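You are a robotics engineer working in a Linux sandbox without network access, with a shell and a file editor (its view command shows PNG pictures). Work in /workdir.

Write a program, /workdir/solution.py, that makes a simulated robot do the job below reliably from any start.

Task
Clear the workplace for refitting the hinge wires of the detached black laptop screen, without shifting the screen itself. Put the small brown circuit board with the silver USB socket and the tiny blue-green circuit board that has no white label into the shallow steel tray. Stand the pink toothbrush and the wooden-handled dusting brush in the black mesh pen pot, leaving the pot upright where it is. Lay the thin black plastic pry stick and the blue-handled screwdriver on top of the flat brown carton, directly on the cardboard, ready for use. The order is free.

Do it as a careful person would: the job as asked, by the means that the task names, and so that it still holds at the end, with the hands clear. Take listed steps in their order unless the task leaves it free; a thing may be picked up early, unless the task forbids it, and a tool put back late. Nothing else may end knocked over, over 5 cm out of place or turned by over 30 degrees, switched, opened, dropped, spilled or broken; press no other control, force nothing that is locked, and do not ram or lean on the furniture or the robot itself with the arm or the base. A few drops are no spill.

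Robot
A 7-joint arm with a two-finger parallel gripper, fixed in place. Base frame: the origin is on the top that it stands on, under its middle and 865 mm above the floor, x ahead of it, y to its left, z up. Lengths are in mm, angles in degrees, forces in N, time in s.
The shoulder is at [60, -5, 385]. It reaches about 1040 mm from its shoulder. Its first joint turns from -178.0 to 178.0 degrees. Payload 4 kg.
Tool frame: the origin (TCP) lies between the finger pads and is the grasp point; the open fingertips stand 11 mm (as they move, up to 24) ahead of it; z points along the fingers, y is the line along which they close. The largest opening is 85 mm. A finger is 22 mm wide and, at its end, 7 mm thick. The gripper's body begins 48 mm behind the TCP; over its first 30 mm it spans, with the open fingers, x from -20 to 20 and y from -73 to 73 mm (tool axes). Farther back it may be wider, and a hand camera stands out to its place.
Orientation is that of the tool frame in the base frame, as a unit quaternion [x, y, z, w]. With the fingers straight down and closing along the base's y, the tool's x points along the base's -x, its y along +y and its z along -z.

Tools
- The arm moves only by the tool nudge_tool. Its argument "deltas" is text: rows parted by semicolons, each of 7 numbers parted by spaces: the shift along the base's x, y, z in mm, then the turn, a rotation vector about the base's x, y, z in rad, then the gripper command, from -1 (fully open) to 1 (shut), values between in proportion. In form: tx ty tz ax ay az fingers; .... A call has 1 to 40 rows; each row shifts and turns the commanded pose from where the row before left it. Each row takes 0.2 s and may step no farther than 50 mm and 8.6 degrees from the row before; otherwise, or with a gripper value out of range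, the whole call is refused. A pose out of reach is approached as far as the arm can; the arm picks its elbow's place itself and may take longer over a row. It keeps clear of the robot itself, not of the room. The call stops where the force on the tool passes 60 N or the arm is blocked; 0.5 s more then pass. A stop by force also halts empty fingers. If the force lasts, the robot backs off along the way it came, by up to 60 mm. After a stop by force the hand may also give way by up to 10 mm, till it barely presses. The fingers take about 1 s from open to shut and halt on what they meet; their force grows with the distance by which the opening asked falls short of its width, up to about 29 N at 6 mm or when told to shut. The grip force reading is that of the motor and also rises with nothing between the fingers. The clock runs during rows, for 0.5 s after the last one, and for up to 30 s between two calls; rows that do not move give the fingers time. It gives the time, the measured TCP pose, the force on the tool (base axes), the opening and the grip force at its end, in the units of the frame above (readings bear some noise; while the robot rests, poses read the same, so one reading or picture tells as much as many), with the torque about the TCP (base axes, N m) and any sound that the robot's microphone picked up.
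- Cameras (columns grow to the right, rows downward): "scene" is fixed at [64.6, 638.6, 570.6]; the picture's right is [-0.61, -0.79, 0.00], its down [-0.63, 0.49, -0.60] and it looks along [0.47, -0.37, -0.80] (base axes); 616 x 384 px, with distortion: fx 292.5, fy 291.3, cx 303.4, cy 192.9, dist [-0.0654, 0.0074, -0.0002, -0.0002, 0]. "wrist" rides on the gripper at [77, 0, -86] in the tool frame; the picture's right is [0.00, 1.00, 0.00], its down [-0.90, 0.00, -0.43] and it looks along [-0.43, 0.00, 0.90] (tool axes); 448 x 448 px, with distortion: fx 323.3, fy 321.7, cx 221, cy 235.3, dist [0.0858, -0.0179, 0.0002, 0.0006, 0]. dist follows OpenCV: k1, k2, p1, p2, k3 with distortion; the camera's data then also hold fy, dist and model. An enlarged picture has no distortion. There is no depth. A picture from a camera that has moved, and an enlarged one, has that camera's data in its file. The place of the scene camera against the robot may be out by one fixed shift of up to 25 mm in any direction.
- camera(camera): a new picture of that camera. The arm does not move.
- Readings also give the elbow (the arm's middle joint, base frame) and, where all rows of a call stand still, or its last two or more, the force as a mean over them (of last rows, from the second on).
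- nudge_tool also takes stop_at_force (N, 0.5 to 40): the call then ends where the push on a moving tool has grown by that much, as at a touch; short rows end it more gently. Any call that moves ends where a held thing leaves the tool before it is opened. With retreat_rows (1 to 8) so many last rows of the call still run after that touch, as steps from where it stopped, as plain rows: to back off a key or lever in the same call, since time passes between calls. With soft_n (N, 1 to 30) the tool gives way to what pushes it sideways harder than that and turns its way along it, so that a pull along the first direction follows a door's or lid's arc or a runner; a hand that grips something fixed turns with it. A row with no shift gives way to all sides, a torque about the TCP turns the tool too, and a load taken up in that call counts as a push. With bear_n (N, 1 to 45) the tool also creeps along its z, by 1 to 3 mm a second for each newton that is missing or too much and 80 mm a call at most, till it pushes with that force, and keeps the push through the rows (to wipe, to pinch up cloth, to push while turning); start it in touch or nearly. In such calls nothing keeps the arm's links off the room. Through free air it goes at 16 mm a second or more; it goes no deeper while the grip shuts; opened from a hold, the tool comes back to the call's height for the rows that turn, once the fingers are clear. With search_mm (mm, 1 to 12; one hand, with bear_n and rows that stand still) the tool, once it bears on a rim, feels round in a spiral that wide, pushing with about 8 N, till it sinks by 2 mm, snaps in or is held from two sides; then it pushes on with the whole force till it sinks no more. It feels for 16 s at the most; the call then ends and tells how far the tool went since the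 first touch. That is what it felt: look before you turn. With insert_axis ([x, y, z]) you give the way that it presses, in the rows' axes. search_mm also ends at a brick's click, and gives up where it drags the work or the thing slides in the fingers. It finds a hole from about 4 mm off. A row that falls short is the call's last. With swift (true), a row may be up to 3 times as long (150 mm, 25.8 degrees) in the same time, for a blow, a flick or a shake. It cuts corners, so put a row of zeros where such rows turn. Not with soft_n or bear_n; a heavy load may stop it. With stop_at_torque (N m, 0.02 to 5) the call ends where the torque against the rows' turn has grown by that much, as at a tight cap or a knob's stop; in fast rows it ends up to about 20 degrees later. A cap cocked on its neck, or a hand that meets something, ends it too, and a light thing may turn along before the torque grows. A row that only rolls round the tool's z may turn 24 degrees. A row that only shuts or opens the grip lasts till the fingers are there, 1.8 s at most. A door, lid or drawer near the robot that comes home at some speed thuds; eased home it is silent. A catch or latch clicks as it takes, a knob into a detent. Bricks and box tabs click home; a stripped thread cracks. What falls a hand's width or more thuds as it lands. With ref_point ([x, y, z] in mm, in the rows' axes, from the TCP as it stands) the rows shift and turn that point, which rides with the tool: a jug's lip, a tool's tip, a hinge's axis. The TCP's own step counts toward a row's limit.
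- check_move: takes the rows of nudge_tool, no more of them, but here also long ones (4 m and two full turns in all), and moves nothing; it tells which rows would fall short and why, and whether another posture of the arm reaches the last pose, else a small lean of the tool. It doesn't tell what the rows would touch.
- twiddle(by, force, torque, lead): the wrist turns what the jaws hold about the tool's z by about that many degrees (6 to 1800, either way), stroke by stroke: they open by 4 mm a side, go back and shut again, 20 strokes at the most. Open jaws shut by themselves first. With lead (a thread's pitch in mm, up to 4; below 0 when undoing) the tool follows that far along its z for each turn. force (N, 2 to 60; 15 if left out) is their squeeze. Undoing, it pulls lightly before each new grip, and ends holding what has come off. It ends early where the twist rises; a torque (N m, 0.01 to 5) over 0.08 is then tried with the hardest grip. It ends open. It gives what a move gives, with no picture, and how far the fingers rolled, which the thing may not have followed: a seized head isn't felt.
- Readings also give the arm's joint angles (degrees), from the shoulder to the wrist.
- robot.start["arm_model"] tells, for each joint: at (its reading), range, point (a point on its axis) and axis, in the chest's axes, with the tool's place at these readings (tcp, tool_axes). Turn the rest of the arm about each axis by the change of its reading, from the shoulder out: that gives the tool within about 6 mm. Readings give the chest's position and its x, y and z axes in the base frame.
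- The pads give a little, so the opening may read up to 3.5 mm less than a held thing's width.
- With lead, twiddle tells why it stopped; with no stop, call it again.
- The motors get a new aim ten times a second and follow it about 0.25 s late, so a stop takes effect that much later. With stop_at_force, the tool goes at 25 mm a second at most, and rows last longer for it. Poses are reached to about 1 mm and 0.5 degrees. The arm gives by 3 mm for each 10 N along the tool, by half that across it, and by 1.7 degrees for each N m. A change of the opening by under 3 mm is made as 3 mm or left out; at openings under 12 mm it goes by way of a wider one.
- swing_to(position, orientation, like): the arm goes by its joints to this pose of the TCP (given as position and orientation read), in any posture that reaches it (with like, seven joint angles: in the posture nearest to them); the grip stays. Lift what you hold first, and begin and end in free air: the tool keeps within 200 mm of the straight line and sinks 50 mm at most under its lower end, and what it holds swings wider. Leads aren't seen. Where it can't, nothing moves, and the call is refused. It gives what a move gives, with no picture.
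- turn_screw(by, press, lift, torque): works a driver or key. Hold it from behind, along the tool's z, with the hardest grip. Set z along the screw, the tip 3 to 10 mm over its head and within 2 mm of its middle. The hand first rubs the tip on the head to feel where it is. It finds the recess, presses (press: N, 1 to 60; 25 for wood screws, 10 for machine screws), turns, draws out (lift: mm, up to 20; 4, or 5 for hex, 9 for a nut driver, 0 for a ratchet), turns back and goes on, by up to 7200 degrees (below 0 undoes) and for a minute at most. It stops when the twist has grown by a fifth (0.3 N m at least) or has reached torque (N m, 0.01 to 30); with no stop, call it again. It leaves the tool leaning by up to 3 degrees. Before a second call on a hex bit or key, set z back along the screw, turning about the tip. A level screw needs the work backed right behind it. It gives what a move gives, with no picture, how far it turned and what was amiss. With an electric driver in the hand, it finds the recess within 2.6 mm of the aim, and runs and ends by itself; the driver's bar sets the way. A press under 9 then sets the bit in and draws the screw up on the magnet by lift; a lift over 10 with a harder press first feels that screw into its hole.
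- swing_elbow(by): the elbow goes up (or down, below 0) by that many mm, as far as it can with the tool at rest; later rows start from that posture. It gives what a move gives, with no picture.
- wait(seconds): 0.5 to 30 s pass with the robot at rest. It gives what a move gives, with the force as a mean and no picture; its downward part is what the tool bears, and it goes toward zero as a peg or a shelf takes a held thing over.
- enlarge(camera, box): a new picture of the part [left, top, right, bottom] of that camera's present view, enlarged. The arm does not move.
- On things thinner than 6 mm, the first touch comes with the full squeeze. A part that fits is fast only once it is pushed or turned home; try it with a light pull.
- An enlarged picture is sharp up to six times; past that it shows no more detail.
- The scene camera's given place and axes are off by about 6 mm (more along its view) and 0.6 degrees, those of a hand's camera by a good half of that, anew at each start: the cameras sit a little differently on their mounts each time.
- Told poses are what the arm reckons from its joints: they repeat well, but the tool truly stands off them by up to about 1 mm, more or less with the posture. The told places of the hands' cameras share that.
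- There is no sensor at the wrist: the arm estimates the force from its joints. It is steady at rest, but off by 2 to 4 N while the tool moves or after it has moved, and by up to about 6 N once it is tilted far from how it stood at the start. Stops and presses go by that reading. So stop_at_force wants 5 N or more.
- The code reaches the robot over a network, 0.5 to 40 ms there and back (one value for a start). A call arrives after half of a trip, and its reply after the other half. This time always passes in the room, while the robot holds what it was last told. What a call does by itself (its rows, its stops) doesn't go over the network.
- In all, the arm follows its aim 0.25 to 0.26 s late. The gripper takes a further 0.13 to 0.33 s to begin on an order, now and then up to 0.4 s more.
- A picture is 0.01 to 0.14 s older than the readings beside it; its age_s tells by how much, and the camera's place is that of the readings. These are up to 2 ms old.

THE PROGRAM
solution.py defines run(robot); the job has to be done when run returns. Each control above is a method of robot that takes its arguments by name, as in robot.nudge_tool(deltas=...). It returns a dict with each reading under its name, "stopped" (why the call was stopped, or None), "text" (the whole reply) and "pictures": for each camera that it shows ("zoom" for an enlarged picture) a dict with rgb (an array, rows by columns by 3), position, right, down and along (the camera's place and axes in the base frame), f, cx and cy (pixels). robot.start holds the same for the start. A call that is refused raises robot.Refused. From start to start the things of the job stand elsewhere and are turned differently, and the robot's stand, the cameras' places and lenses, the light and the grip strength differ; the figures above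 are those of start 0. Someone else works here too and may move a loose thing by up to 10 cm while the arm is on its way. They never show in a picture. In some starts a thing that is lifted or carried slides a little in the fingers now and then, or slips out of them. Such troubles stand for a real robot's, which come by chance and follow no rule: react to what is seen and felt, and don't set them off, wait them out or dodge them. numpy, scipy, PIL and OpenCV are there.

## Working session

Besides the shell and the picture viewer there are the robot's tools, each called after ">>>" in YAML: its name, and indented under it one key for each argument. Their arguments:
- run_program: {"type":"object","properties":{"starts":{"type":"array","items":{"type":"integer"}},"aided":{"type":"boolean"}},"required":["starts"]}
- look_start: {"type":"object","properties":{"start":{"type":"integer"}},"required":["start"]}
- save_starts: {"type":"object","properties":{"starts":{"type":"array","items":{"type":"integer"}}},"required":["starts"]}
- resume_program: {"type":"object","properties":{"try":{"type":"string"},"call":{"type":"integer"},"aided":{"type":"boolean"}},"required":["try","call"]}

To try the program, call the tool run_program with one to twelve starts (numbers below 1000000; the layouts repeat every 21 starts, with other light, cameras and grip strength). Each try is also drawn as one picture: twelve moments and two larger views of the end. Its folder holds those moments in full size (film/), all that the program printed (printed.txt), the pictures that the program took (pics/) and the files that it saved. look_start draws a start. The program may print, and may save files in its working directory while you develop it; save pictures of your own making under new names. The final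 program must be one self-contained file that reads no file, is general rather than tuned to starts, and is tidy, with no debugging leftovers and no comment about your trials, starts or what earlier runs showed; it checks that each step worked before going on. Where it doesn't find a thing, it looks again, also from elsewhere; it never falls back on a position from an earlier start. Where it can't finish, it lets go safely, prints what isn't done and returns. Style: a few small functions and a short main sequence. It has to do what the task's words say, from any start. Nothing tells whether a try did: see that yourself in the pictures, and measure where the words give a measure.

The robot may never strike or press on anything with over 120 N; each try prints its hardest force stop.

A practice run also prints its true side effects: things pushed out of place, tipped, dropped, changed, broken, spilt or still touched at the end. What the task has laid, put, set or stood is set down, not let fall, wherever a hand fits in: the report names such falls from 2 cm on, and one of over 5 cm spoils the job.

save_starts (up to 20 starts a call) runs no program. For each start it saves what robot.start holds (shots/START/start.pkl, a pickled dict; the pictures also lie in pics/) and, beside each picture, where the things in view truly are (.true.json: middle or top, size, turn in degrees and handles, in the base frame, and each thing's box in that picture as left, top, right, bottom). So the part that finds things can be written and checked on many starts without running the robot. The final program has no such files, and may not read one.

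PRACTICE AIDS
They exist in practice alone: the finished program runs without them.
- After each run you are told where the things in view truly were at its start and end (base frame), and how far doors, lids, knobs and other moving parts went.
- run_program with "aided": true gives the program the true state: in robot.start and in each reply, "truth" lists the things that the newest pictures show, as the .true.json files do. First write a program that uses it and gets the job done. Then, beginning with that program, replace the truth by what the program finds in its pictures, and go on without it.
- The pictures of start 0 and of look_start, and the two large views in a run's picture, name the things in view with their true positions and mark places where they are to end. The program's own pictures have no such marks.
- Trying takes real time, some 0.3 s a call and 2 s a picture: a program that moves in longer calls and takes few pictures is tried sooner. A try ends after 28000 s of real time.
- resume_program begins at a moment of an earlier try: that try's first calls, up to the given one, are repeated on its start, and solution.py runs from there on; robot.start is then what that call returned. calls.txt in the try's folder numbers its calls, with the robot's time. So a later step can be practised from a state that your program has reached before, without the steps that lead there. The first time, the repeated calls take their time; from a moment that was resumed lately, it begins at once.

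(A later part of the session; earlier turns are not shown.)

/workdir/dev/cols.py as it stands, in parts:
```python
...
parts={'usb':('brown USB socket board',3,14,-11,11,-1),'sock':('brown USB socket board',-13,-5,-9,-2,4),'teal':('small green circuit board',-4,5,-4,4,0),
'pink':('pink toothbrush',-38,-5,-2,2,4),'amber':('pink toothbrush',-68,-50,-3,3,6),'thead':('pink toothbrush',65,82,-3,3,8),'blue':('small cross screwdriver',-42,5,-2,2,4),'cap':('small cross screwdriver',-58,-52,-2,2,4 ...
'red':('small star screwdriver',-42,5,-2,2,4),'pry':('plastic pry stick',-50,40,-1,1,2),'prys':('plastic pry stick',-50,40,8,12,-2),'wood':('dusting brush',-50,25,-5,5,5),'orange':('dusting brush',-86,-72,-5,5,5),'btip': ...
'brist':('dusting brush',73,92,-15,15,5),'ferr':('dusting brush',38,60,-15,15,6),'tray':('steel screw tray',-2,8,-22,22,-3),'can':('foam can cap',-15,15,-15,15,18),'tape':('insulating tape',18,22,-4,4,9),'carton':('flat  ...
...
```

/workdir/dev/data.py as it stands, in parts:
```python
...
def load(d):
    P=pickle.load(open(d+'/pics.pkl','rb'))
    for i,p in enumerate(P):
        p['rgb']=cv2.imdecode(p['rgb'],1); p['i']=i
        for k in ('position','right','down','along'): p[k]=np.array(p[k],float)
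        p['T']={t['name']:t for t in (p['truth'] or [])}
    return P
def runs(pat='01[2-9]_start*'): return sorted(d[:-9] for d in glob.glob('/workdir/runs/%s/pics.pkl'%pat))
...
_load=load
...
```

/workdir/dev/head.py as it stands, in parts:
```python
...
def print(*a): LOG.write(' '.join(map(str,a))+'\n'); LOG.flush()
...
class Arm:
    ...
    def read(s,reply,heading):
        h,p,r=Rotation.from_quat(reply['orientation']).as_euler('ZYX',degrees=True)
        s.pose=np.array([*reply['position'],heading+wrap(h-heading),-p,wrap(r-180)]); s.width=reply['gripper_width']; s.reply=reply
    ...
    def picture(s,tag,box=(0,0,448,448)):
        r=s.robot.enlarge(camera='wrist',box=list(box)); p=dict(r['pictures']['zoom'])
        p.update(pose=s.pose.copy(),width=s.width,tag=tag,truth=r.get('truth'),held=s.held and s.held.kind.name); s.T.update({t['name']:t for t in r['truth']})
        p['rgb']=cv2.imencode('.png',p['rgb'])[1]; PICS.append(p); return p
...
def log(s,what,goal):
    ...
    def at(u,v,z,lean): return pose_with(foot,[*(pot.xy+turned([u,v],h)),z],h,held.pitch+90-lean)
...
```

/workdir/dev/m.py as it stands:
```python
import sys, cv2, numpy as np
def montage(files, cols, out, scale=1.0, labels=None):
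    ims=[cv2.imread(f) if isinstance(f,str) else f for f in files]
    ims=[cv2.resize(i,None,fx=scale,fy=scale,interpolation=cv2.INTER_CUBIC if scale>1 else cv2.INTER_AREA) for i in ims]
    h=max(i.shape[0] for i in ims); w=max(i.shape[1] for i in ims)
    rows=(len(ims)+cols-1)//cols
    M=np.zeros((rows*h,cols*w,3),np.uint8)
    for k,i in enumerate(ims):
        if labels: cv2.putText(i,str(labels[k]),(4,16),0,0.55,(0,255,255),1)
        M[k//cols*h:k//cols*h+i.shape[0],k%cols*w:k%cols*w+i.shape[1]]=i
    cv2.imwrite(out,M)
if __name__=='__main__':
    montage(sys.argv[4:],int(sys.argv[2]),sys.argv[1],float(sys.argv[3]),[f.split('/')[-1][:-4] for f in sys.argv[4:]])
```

View /workdir/dev/o1.png

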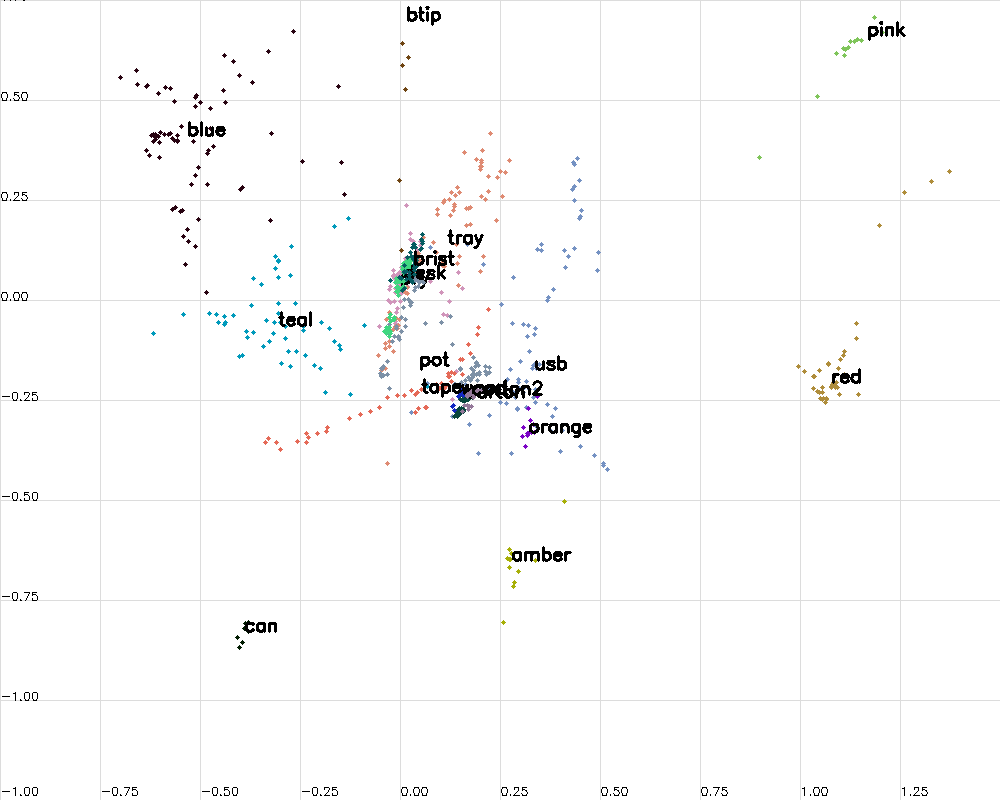

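```bash
cd /workdir
cat > dev/common.py <<'E'
"""Clears the workplace round a detached laptop screen.

Lengths are in mm and angles in degrees, in the robot's base frame. A pose is
[x, y, z, heading, pitch, roll]: the heading is the side on which the hand's camera stands,
the pitch swings the fingers from straight down towards that side.
"""
from collections import namedtuple

import cv2
import numpy as np
from scipy.spatial.transform import Rotation

DESK, TRAY_FLOOR, CARTON_TOP, SCREEN_TOP = -125.0, -121.0, -70.0, -64.0
CARTON_HALF, SCREEN_HALF, TRAY_HALF = (216.5, 156.5), (97.5, 140.5), (47.0, 32.0)
POT_RADIUS, POT_RIM, POT_FLOOR = 40.0, -26.0, -121.0
CAN_RADIUS, CAN_TOP = 30.0, 175.0
SHOULDER = np.array([60.0, -5.0, 385.0])
CAMERA, CAMERA_AXIS, CAMERA_TILT = np.array([77.0, 0.0, -86.0]), np.array([-0.43, 0.0, 0.9]), 25.5

Spot = namedtuple("Spot", "xy yaw z score", defaults=[1.0])


class Trouble(Exception):
    """A step did not work."""


# ---------------------------------------------------------------- geometry

def wrap(angle):
    return (angle + 180) % 360 - 180


def unit(angle):
    return np.stack([np.cos(np.radians(angle)), np.sin(np.radians(angle))], -1)


def turned(xy, angle):
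    xy = np.asarray(xy)
    return xy[..., :1] * unit(angle) + xy[..., 1:2] * unit(angle + 90)


def azimuth(point):
    return np.degrees(np.arctan2(point[..., 1] - SHOULDER[1], point[..., 0] - SHOULDER[0]))


def grid(*axes):
    return np.stack(np.meshgrid(*axes, indexing="ij"), -1).reshape(-1, len(axes))


def box_distance(xy, spot, half):
    """How far the points lie outside a rectangle (below 0: inside)."""
    beyond = np.abs(turned(xy - spot.xy, -spot.yaw)) - half
    return np.linalg.norm(np.maximum(beyond, 0), axis=-1) + np.minimum(beyond.max(-1), 0)


def rotation(pose):
    return Rotation.from_euler("ZYX", pose[..., 3:] * [1, -1, 1] + [0, 0, 180], degrees=True)


def fingertip(opening):
    """How far the fingertips stand ahead of the TCP."""
    return float(np.interp(opening, [0, 20, 30, 42, 55, 70, 85], [24, 23.9, 23.3, 22, 19.9, 17, 12]))

E
cat > dev/vision.py <<'E'

# ---------------------------------------------------------------- pictures

def ramp(value, zero, one):
    return np.clip((value - zero) / (one - zero), 0, 1)


def log_colour(rgb):
    return np.log(cv2.GaussianBlur(rgb.astype(np.float32), (0, 0), 0.7) + 10)


def colour_maps(rgb, grey):
    """Maps of the colours that tell the things apart, balanced against the room's grey."""
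    red, green, blue = np.moveaxis(log_colour(rgb) - grey, -1, 0)
    light, cool = (red + green + blue) / 3, blue - green
    warm = red - green - 0.45 * cool  # unchanged by the share of violet lamp light
    return {
        "any": np.dstack([light / 0.35, warm / 0.2]),
        "light": light / 0.25,
        "shade": -light / 0.2,
        "black": ramp(light, -0.05, -0.45) * ramp(abs(warm), 0.3, 0.15),
        "plain": ramp(abs(warm), 0.25, 0.1),
        "card": ramp(warm, 0.12, 0.2) * ramp(warm, 0.48, 0.38) * ramp(cool, 0, -0.1) * ramp(light, -0.25, 0.05),
        "wood": ramp(warm, 0.08, 0.18) * ramp(warm, 0.7, 0.55) * ramp(cool, 0.1, -0.05),
        "brown": ramp(warm, 0.08, 0.25) * ramp(warm, 1.05, 0.85) * ramp(light, 0.55, 0.2),
        "orange": ramp(warm, 0.3, 0.42) * ramp(cool, -0.05, -0.2),
        "pink": ramp(warm, 0.4, 0.65) * ramp(cool, 0.1, 0.3),
        "teal": ramp(warm, -0.03, -0.16) * ramp(cool, -0.38, -0.25) * ramp(warm + -0.8 * cool, -0.85, -0.6),
        "blue": ramp(warm, -0.15, -0.45) * ramp(cool, -0.05, 0.1),
        "green": ramp(cool, -0.45, -0.65) * ramp(warm, 0.3, 0.15),
    }


class View:
    """A picture of the hand's camera; what the fingers hide reads as NaN."""

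    def __init__(self, picture, pose, opening):
        self.rgb, self.pose, self.opening = picture["rgb"], pose, opening
        self.axes = np.array([picture["right"], picture["down"], picture["along"]])
        self.position, self.f = np.array(picture["position"]), picture["f"]
        self.centre = np.array([picture["cx"], picture["cy"]])
        self.shift, self.maps = np.zeros(3), None

    def pixels(self, points):
        local = (points - self.position) @ self.axes.T - self.shift
        return (self.centre + self.f * local[..., :2] / np.maximum(local[..., 2:], 1)).astype(np.float32)

    def tool_pixels(self, points):
        return self.pixels(self.pose[:3] + rotation(self.pose).apply(points))

    def develop(self, grey, shift):
        self.shift = shift
        hidden = np.zeros(self.rgb.shape[:2], np.uint8)
        inner, tip = self.opening / 2 - 1, fingertip(self.opening) + 1
        pad = np.r_[grid([-12, 12], [inner, inner + 9], [tip, tip - 40]), grid([-9, 9], [inner + 18], [tip - 2])]
        links = np.r_[grid([-14, 14], [inner, inner + 24], [tip - 30]), grid([-20, 20], [8, 80], [-55])]
        for part in (pad, links):
            for side in (1, -1):
                hull = cv2.convexHull(self.tool_pixels(part * [1, side, 1]))
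                cv2.fillConvexPoly(hidden, hull.round().astype(np.int32), 1)
        self.maps = colour_maps(self.rgb, grey)
        for image in self.maps.values():
            image[hidden > 0] = np.nan
        return self

    def sample(self, channel, points):
        """The channel's values at an (n, m, 3) array of points."""
        pixels = self.pixels(points)
        return np.concatenate([cv2.remap(self.maps[channel], pixels[k:k + 30000], None, cv2.INTER_LINEAR,
                                         borderValue=(np.nan,) * 4) for k in range(0, len(pixels), 30000)])


def camera_shift(opened, shut):
    """The camera's error on its mount, from where the shut fingertips appear."""
    change = log_colour(opened.rgb) - log_colour(shut.rgb)
    change = np.minimum(np.abs(change - np.median(change[:200], axis=(0, 1))).sum(-1), 0.8)
    tip = shut.pose[:3] + rotation(shut.pose).apply([11, 0, fingertip(0)])
    expected = shut.pixels(tip)
    left, top = expected.round().astype(int) - 60
    pattern = np.zeros((21, 49), np.float32)
    pattern[10, 9:40], pattern[11:, 9:40] = 0.5, 1
    fit = cv2.matchTemplate(change[top:top + 120, left:left + 120], pattern, cv2.TM_CCOEFF_NORMED)
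    _, score, _, corner = cv2.minMaxLoc(fit)
    seen = np.add(corner, [left + 24, top + 10])
    depth = (tip - shut.position) @ shut.axes[2]
    return np.append((expected - seen) * depth / shut.f, 0) if score > 0.8 else None


# ---------------------------------------------------------------- what the things look like

Cue = namedtuple("Cue", "channel points normals")
Shape = namedtuple("Shape", "radius symmetry step cues")


def patch(channel, x0, x1, half, height, y=0):
    """This rectangle of the thing has the channel's colour."""
    return Cue(channel, grid(np.linspace(x0, x1, 5), y + np.linspace(-half, half, 3), [height]), None)


def edges(channel, height, *corners):
    """Across each line (x0, y0, x1, y1) the channel falls from its left to its right."""
    points, normals = [], []
    for x0, y0, x1, y1 in corners:
        length = np.hypot(x1 - x0, y1 - y0)
        count = int(np.clip(length / 4, 4, 14))
        points += [(x0 + (x1 - x0) * s, y0 + (y1 - y0) * s, height) for s in (np.arange(count) + 0.5) / count]
        normals += [((y1 - y0) / length, (x0 - x1) / length, 0)] * count
    return Cue(channel, np.array(points), np.array(normals))


def sides(channel, x0, x1, half, height, y=0):
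    return edges(channel, height, (x0, y - half, x1, y - half), (x1, y + half, x0, y + half))


def ends(channel, x0, x1, half, height, y=0):
    return edges(channel, height, (x1, y - half, x1, y + half), (x0, y + half, x0, y - half))


def rectangle(channel, x0, x1, half, height, y=0):
    return sides(channel, x0, x1, half, height, y), ends(channel, x0, x1, half, height, y)


def arc(channel, radius, height, start=0, span=360):
    normals = np.c_[unit(start + np.arange(0, span, 12.0)), np.zeros(len(np.arange(0, span, 12.0)))]
    return Cue(channel, normals * radius + [0, 0, height], normals)


SHAPES = {
    "carton": Shape(250, 180, 14, (
        patch("card", -170, 170, 120, 0), *rectangle("card", -216.5, 216.5, 156.5, 0))),
    "screen": Shape(160, 180, 8, (
        patch("black", -55, 55, 100, 0), *rectangle("shade", -68, 68, 124, 0))),
    "can": Shape(30, 0, 5, (
        Cue("green", grid([-18, 18], [-18, 18], np.linspace(20, 240, 6)), None), arc("green", 30, 243))),
    "pot": Shape(40, 0, 3, (
        Cue("shade", grid([-15, 15], [-15, 15], [20, 60]), None),
        *(arc("shade", 40, 98, start, 120) for start in (0, 120, 240)))),
    "tray": Shape(55, 180, 3.5, (
        patch("light", -35, 35, 22, 4), *rectangle("light", -44, 44, 29, 4), *rectangle("any", -49, 49, 34, 13))),
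    "USB board": Shape(18, 360, 2.5, (
        patch("brown", 1, 14, 11, 1), patch("brown", -11, 0, 3.5, 1, 8), patch("plain", -14, -4.5, 4.5, 7, -5.5),
        *rectangle("any", -13.5, 16.5, 14, 1), *rectangle("any", -16.3, -2.3, 6.8, 7, -5.5))),
    "blue-green board": Shape(16, 180, 2.5, (
        patch("teal", -12, 12, 4.5, 1), *rectangle("teal", -15, 15, 6.8, 1), *rectangle("any", -15, 15, 6.8, 1))),
    "dusting brush": Shape(80, 360, 4, (
        patch("black", 72, 92, 18, 9), patch("plain", 38, 61, 18, 13), patch("wood", -60, 25, 5, 12),
        patch("orange", -86, -72, 5, 11), sides("any", 35, 65, 23.3, 10), *rectangle("shade", 67, 98, 26, 8),
        sides("any", -90, -20, 10, 7))),
    "toothbrush": Shape(70, 360, 3, (
        patch("pink", -40, -5, 3, 10), patch("pink", 26, 56, 1, 9), patch("orange", -68, -48, 3, 12),
        sides("pink", -40, 22, 6.3, 6), sides("pink", 32, 58, 3.5, 7), ends("any", -86, 87, 4, 6))),
    "pry stick": Shape(70, 180, 2.5, (
        patch("black", -50, 50, 0.5, 4), patch("plain", -60, 60, 1, 4),
        *(edges("shade", 3, line) for x in (-66, -22, 22) for line in ((x, -3, x + 44, -3), (x + 44, 3, x, 3))),
        ends("shade", -74, 72, 1.5, 2))),
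    "screwdriver": Shape(50, 360, 3, (
        patch("blue", -44, 8, 3, 9), *rectangle("blue", -49, 13, 5.5, 6), sides("shade", -60, -50, 5.5, 6),
        sides("any", 22, 56, 1.5, 6))),
}


# ---------------------------------------------------------------- matching

def placed(points, places):
    """A thing's points at each of the places (x, y, z, yaw)."""
    xy = places[:, None, :2] + turned(points[:, :2], places[:, None, 3])
    return np.dstack([xy, places[:, None, 2] + points[:, 2]])


def support(views, cue, places, reach):
    """How well the views bear a cue out at each place, up to 1; hidden points count little."""
    values = []
    for view in views:
        if cue.normals is None:
            values.append(np.clip(view.sample(cue.channel, placed(cue.points, places)), -1, 1))
            continue
        inner, outer = (view.sample(cue.channel, placed(cue.points + s * cue.normals, places)) for s in (-reach, reach))
        drop = inner - outer
        values.append(np.tanh(1.5 * (np.linalg.norm(drop, axis=-1) if drop.ndim == 3 else drop)))
    values = np.hstack(values)
    doubt = 0.15 * len(cue.points)
    return (np.nansum(values, 1) + 0.4 * doubt) / (np.isfinite(values).sum(1) + doubt)


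def rate(views, shape, places, reach):
    values = np.array([support(views, cue, places, reach) for cue in shape.cues])
    return 0.7 * values.mean(0) + 0.3 * values.min(0)


def best_of(places, scores, count):
    return places[np.argsort(-scores)[:count]]


def detect(views, shape, ground, centre, radius):
    """The likeliest spots of a shape within a radius, best first. ground(xy) gives the height that it lies at."""
    first = shape.cues[0]
    middle = first.points.mean(0)
    span = np.arange(-radius - abs(middle[0]), radius + abs(middle[0]), shape.step)
    xy = centre + grid(span, span)
    seeds = np.c_[xy, ground(xy), np.zeros(len(xy))]
    seen = support(views, Cue(first.channel, np.array([[0, 0, middle[2]]]), None), seeds, 0)
    seeds = best_of(seeds, seen, min(6000, (seen > 0.41).sum() + 1))
    turn = np.degrees(1.5 * shape.step / shape.radius)
    yaws = np.arange(0, shape.symmetry or 1, turn)
    places = np.vstack([seeds + [*-turned(middle[:2], yaw), 0, yaw] for yaw in yaws])
    places[:, 2] = ground(places[:, :2])
    pixel = min(np.linalg.norm(view.position - [*centre, DESK]) / view.f for view in views)
    reach, total = max(shape.step, 1.5 * pixel), np.zeros(len(places))
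    for cue in sorted(shape.cues, key=lambda cue: cue.normals is None):
        total += support(views, cue, places, reach)
        keep = np.argsort(-total)[:max(len(total) // 4, 3000)]
        places, total = places[keep], total[keep]
    places = distinct(places, rate(views, shape, places, reach), shape)
    for scale in (1, 1, 0.5, 0.5, 0.25, 0.25, 0.1):
        moves = scale * grid([0, -1, 1], [0, -1, 1], [0], [0, -1, 1] if shape.symmetry else [0]) * [shape.step, shape.step, 0, turn] / 2
        tries = places[:, None] + np.dstack([turned(moves[:, :2], places[:, None, 3]), np.broadcast_to(moves[:, 2:], (len(places), len(moves), 2))])
        scores = rate(views, shape, tries.reshape(-1, 4), max(reach * scale, 2 * pixel, shape.step / 2)).reshape(len(places), -1)
        places = tries[np.arange(len(places)), scores.argmax(1)]
    spots = [Spot(place[:2], wrap(place[3]), place[2], score) for place, score in zip(places, scores.max(1))]
    return sorted(spots, key=lambda spot: -spot.score)


def distinct(places, scores, shape):
    """The best places, without their near neighbours."""
    places, kept = best_of(places, scores, len(places)), []
    while len(places) and len(kept) < 12:
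        kept.append(places[0])
        apart = np.linalg.norm(places[:, :2] - places[0, :2], axis=1) > 2.5 * shape.step
        places = places[apart | (abs(wrap(places[:, 3] - places[0, 3])) > 30)]
    return np.array(kept)

E
cat > dev/ev.py <<'E'
import sys,time,re; sys.path.insert(0,'/workdir/dev')
import data
from m import montage
exec(open('/workdir/dev/common.py').read()+open('/workdir/dev/vision.py').read())
TN={'carton':'flat carton','screen':'screen panel','can':'foam can cap','pot':'pen pot','tray':'steel screw tray','USB board':'brown USB socket board','blue-green board':'small green circuit board','dusting brush':'dusting brush','toothbrush':'pink toothbrush','pry stick':'plastic pry stick','screwdriver':'small cross screwdriver'}
class Run:
    def __init__(s,d):
        s.name=d.split('start')[1]; s.P=P=data._load(d); T={}
        for p in P: T={**T,**p['T']}; p['A']=T
        s.V=[View(p,p['pose'],p['width']) for p in P]
        s.grey=np.median([log_colour(p['rgb'][:280]) for p in P if p['tag']=='survey'],axis=(0,1,2)).astype('f4')
        c=[v for v,p in zip(s.V,P) if p['tag'].startswith('calib')]; s.shift=camera_shift(*c[:2])
        t=T['flat carton']; s.carton=Spot(np.array(t['centre'][:2]),t['yaw'],CARTON_TOP)
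        s.screen=Spot(s.carton.xy+turned([144,-43],s.carton.yaw),s.carton.yaw,SCREEN_TOP)
    def view(s,i):
        return s.V[i] if s.V[i].maps else s.V[i].develop(s.grey,s.shift)
    def ground(s,name,i):
        const={'carton':CARTON_TOP,'screen':SCREEN_TOP,'can':CARTON_TOP,'pot':DESK,'tray':DESK}.get(name)
        if const: return lambda xy: np.full(len(xy),const)
        t=s.P[i]['A']['steel screw tray']; tray=Spot(np.array(t['centre'][:2]),t['yaw'],0)
        return lambda xy: np.select([box_distance(xy,s.screen,SCREEN_HALF)<0,box_distance(xy,s.carton,CARTON_HALF)<0,box_distance(xy,tray,TRAY_HALF)<0],[SCREEN_TOP,CARTON_TOP,TRAY_FLOOR],DESK)
    def truth(s,name,i):
        if name=='screen': return s.screen
        t=s.P[i]['A'].get(TN[name]) or s.P[-1]['A'][TN[name]]; return Spot(np.array(t['centre'][:2]),t['yaw'],t['centre'][2],t.get('tilt',0))
def err(name,sp,t):
    sym=SHAPES[name].symmetry; e=turned(sp.xy-t.xy,-t.yaw)
    return np.r_[e,(sp.yaw-t.yaw+sym/2)%sym-sym/2 if sym else 0]
def draw(v,name,sp,t=None,size=None):
    im=v.rgb[...,::-1].copy(); im=cv2.resize(im,None,fx=2,fy=2)
    for c in SHAPES[name].cues:
        for q in v.pixels(placed(c.points,np.array([[*sp.xy,sp.z,sp.yaw]])))[0]: cv2.circle(im,(int(q[0]*2+1),int(q[1]*2+1)),1,(0,255,0) if c.normals is not None else (0,255,255),-1)
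    h=np.isnan(v.maps['light']); h=cv2.resize(h.astype('u1'),None,fx=2,fy=2); im[cv2.morphologyEx(h,cv2.MORPH_GRADIENT,np.ones((2,2)))>0]=(0,0,255)
    return im
def cues(views,name,sp,reach=None):
    sh=SHAPES[name]; px=np.linalg.norm(views[0].position-[*sp.xy,DESK])/views[0].f
    return np.array([support(views,c,np.array([[*sp.xy,sp.z,sp.yaw]]),reach or max(2*px,sh.step/2))[0] for c in sh.cues]).round(2)
def close(names,pat='01[2-9]_start*',tags='look|hover|low|touch|carry',radius=110,verbose=False):
    from collections import defaultdict
    S=defaultdict(list); bad=[]; t0=time.time(); n=0
    for d in data.runs(pat):
        R=Run(d)
        for i,p in enumerate(R.P):
            tag,_,what=p['tag'].partition(':')
            for name in names:
                if what!=TN[name] or not re.fullmatch(tags,tag) and tag!='carrylow': continue
                t=R.truth(name,i); v=R.view(i); L=detect([v],SHAPES[name],R.ground(name,i),t.xy,radius); n+=1
                e=err(name,L[0],t); rad=SHAPES[name].radius
                wrong=[s.score for s in L if np.abs(err(name,s,t)[:2]).max()>max(10,rad/4) or abs(err(name,s,t)[2])>25]
                S[name,tag].append([*e,L[0].score,max(wrong,default=0),*cues([v],name,L[0])])
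                if np.abs(e[:2]).max()>6 or abs(e[2])>5 or L[0].score<.55:
                    print('  BAD',R.name,i,name,tag,e.round(1),round(L[0].score,2),cues([v],name,L[0])); bad.append(draw(v,name,L[0]))
                v.maps=None
    for k,v in S.items():
        v=np.array(v); g=v[np.abs(v[:,:2]).max(1)<10]
        if not len(g): continue
        print('%-16s %-8s n%3d err mean %s sd %s score min %.2f med %.2f wrong max %.2f'%(*k,len(v),g[:,:3].mean(0).round(1),g[:,:3].std(0).round(1),g[:,3].min(),np.median(g[:,3]),v[:,4].max()), 'cues', np.median(g[:,5:],0).round(2) if verbose else '')
    print('time/detect %.2f'%((time.time()-t0)/max(n,1)))
    if bad: montage(bad[:12],4,'/workdir/dev/o1.png',.5)
if __name__=='__main__':
    np.set_printoptions(suppress=True,linewidth=200)
    close([n for n in SHAPES if re.search(sys.argv[1],n)],*sys.argv[2:3],verbose=True)
E
python3 dev/ev.py 'board'
```

```text
  BAD 2 9 USB board look [ 0.9  0.5 -6.3] 0.91 [0.92 0.92 0.92 0.92 0.89 0.92 0.89]
  BAD 24 9 USB board look [ 1.7  2.3 -5. ] 0.85 [0.86 0.92 0.92 0.92 0.77 0.82 0.92]
  BAD 25 9 USB board look [ 0.1  2.6 -5.4] 0.89 [0.89 0.92 0.92 0.92 0.86 0.92 0.87]
  BAD 27 9 USB board look [ 1.1  2.  -6.3] 0.88 [0.91 0.92 0.92 0.92 0.85 0.92 0.86]
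  BAD 30 9 USB board look [  2.2   0.3 -12.7] 0.85 [0.88 0.92 0.92 0.87 0.79 0.89 0.83]
  BAD 30 12 USB board touch [ 3.2 -0.5 -6.7] 0.84 [0.82 0.88 0.92 0.85 0.8  0.91 0.8 ]
  BAD 30 21 blue-green board touch [ 1.1  0.2 -6. ] 0.61 [0.55 0.51 0.49 0.91 0.84]
  BAD 32 11 USB board low [-0.7 -2.3 -8.8] 0.79 [0.82 0.77 0.92 0.88 0.7  0.9  0.79]
  BAD 32 12 USB board touch [-1.9 -0.4  7.9] 0.76 [0.77 0.7  0.92 0.78 0.7  0.92 0.71]
USB board        look     n 12 err mean [-0.2  0.3 -3.6] sd [1.6 1.5 4.3] score min 0.84 med 0.89 wrong max 0.76 cues [0.88 0.92 0.92 0.92 0.86 0.92 0.88]
USB board        hover    n 12 err mean [ 0.1 -0.5 -0.9] sd [1.5 1.8 2.3] score min 0.81 med 0.86 wrong max 0.74 cues [0.91 0.92 0.92 0.91 0.78 0.92 0.92]
USB board        low      n 12 err mean [ 0.2 -0.3 -1. ] sd [1.2 1.8 2.9] score min 0.77 med 0.86 wrong max 0.77 cues [0.9  0.92 0.92 0.9  0.78 0.92 0.92]
USB board        touch    n 12 err mean [0.4 0.1 0.2] sd [2.  1.5 3.6] score min 0.74 med 0.85 wrong max 0.77 cues [0.86 0.88 0.92 0.88 0.81 0.91 0.91]
blue-green board look     n 17 err mean [-1.  -0.2  0. ] sd [1.7 1.4 1.2] score min 0.84 med 0.86 wrong max 0.60 cues [0.9  0.81 0.82 0.92 0.92]
blue-green board hover    n 17 err mean [-0.8 -0.4  0.7] sd [2.3 0.5 1.9] score min 0.80 med 0.84 wrong max 0.65 cues [0.81 0.8  0.81 0.92 0.92]
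blue-green board low      n 17 err mean [-0.5 -0.3 -0.5] sd [2.4 0.5 2.2] score min 0.72 med 0.82 wrong max 0.63 cues [0.77 0.79 0.81 0.92 0.92]
blue-green board touch    n 17 err mean [-0.3 -0.2 -0.3] sd [2.5 0.6 2.7] score min 0.61 med 0.81 wrong max 0.65 cues [0.76 0.77 0.79 0.92 0.92]
time/detect 0.11
```

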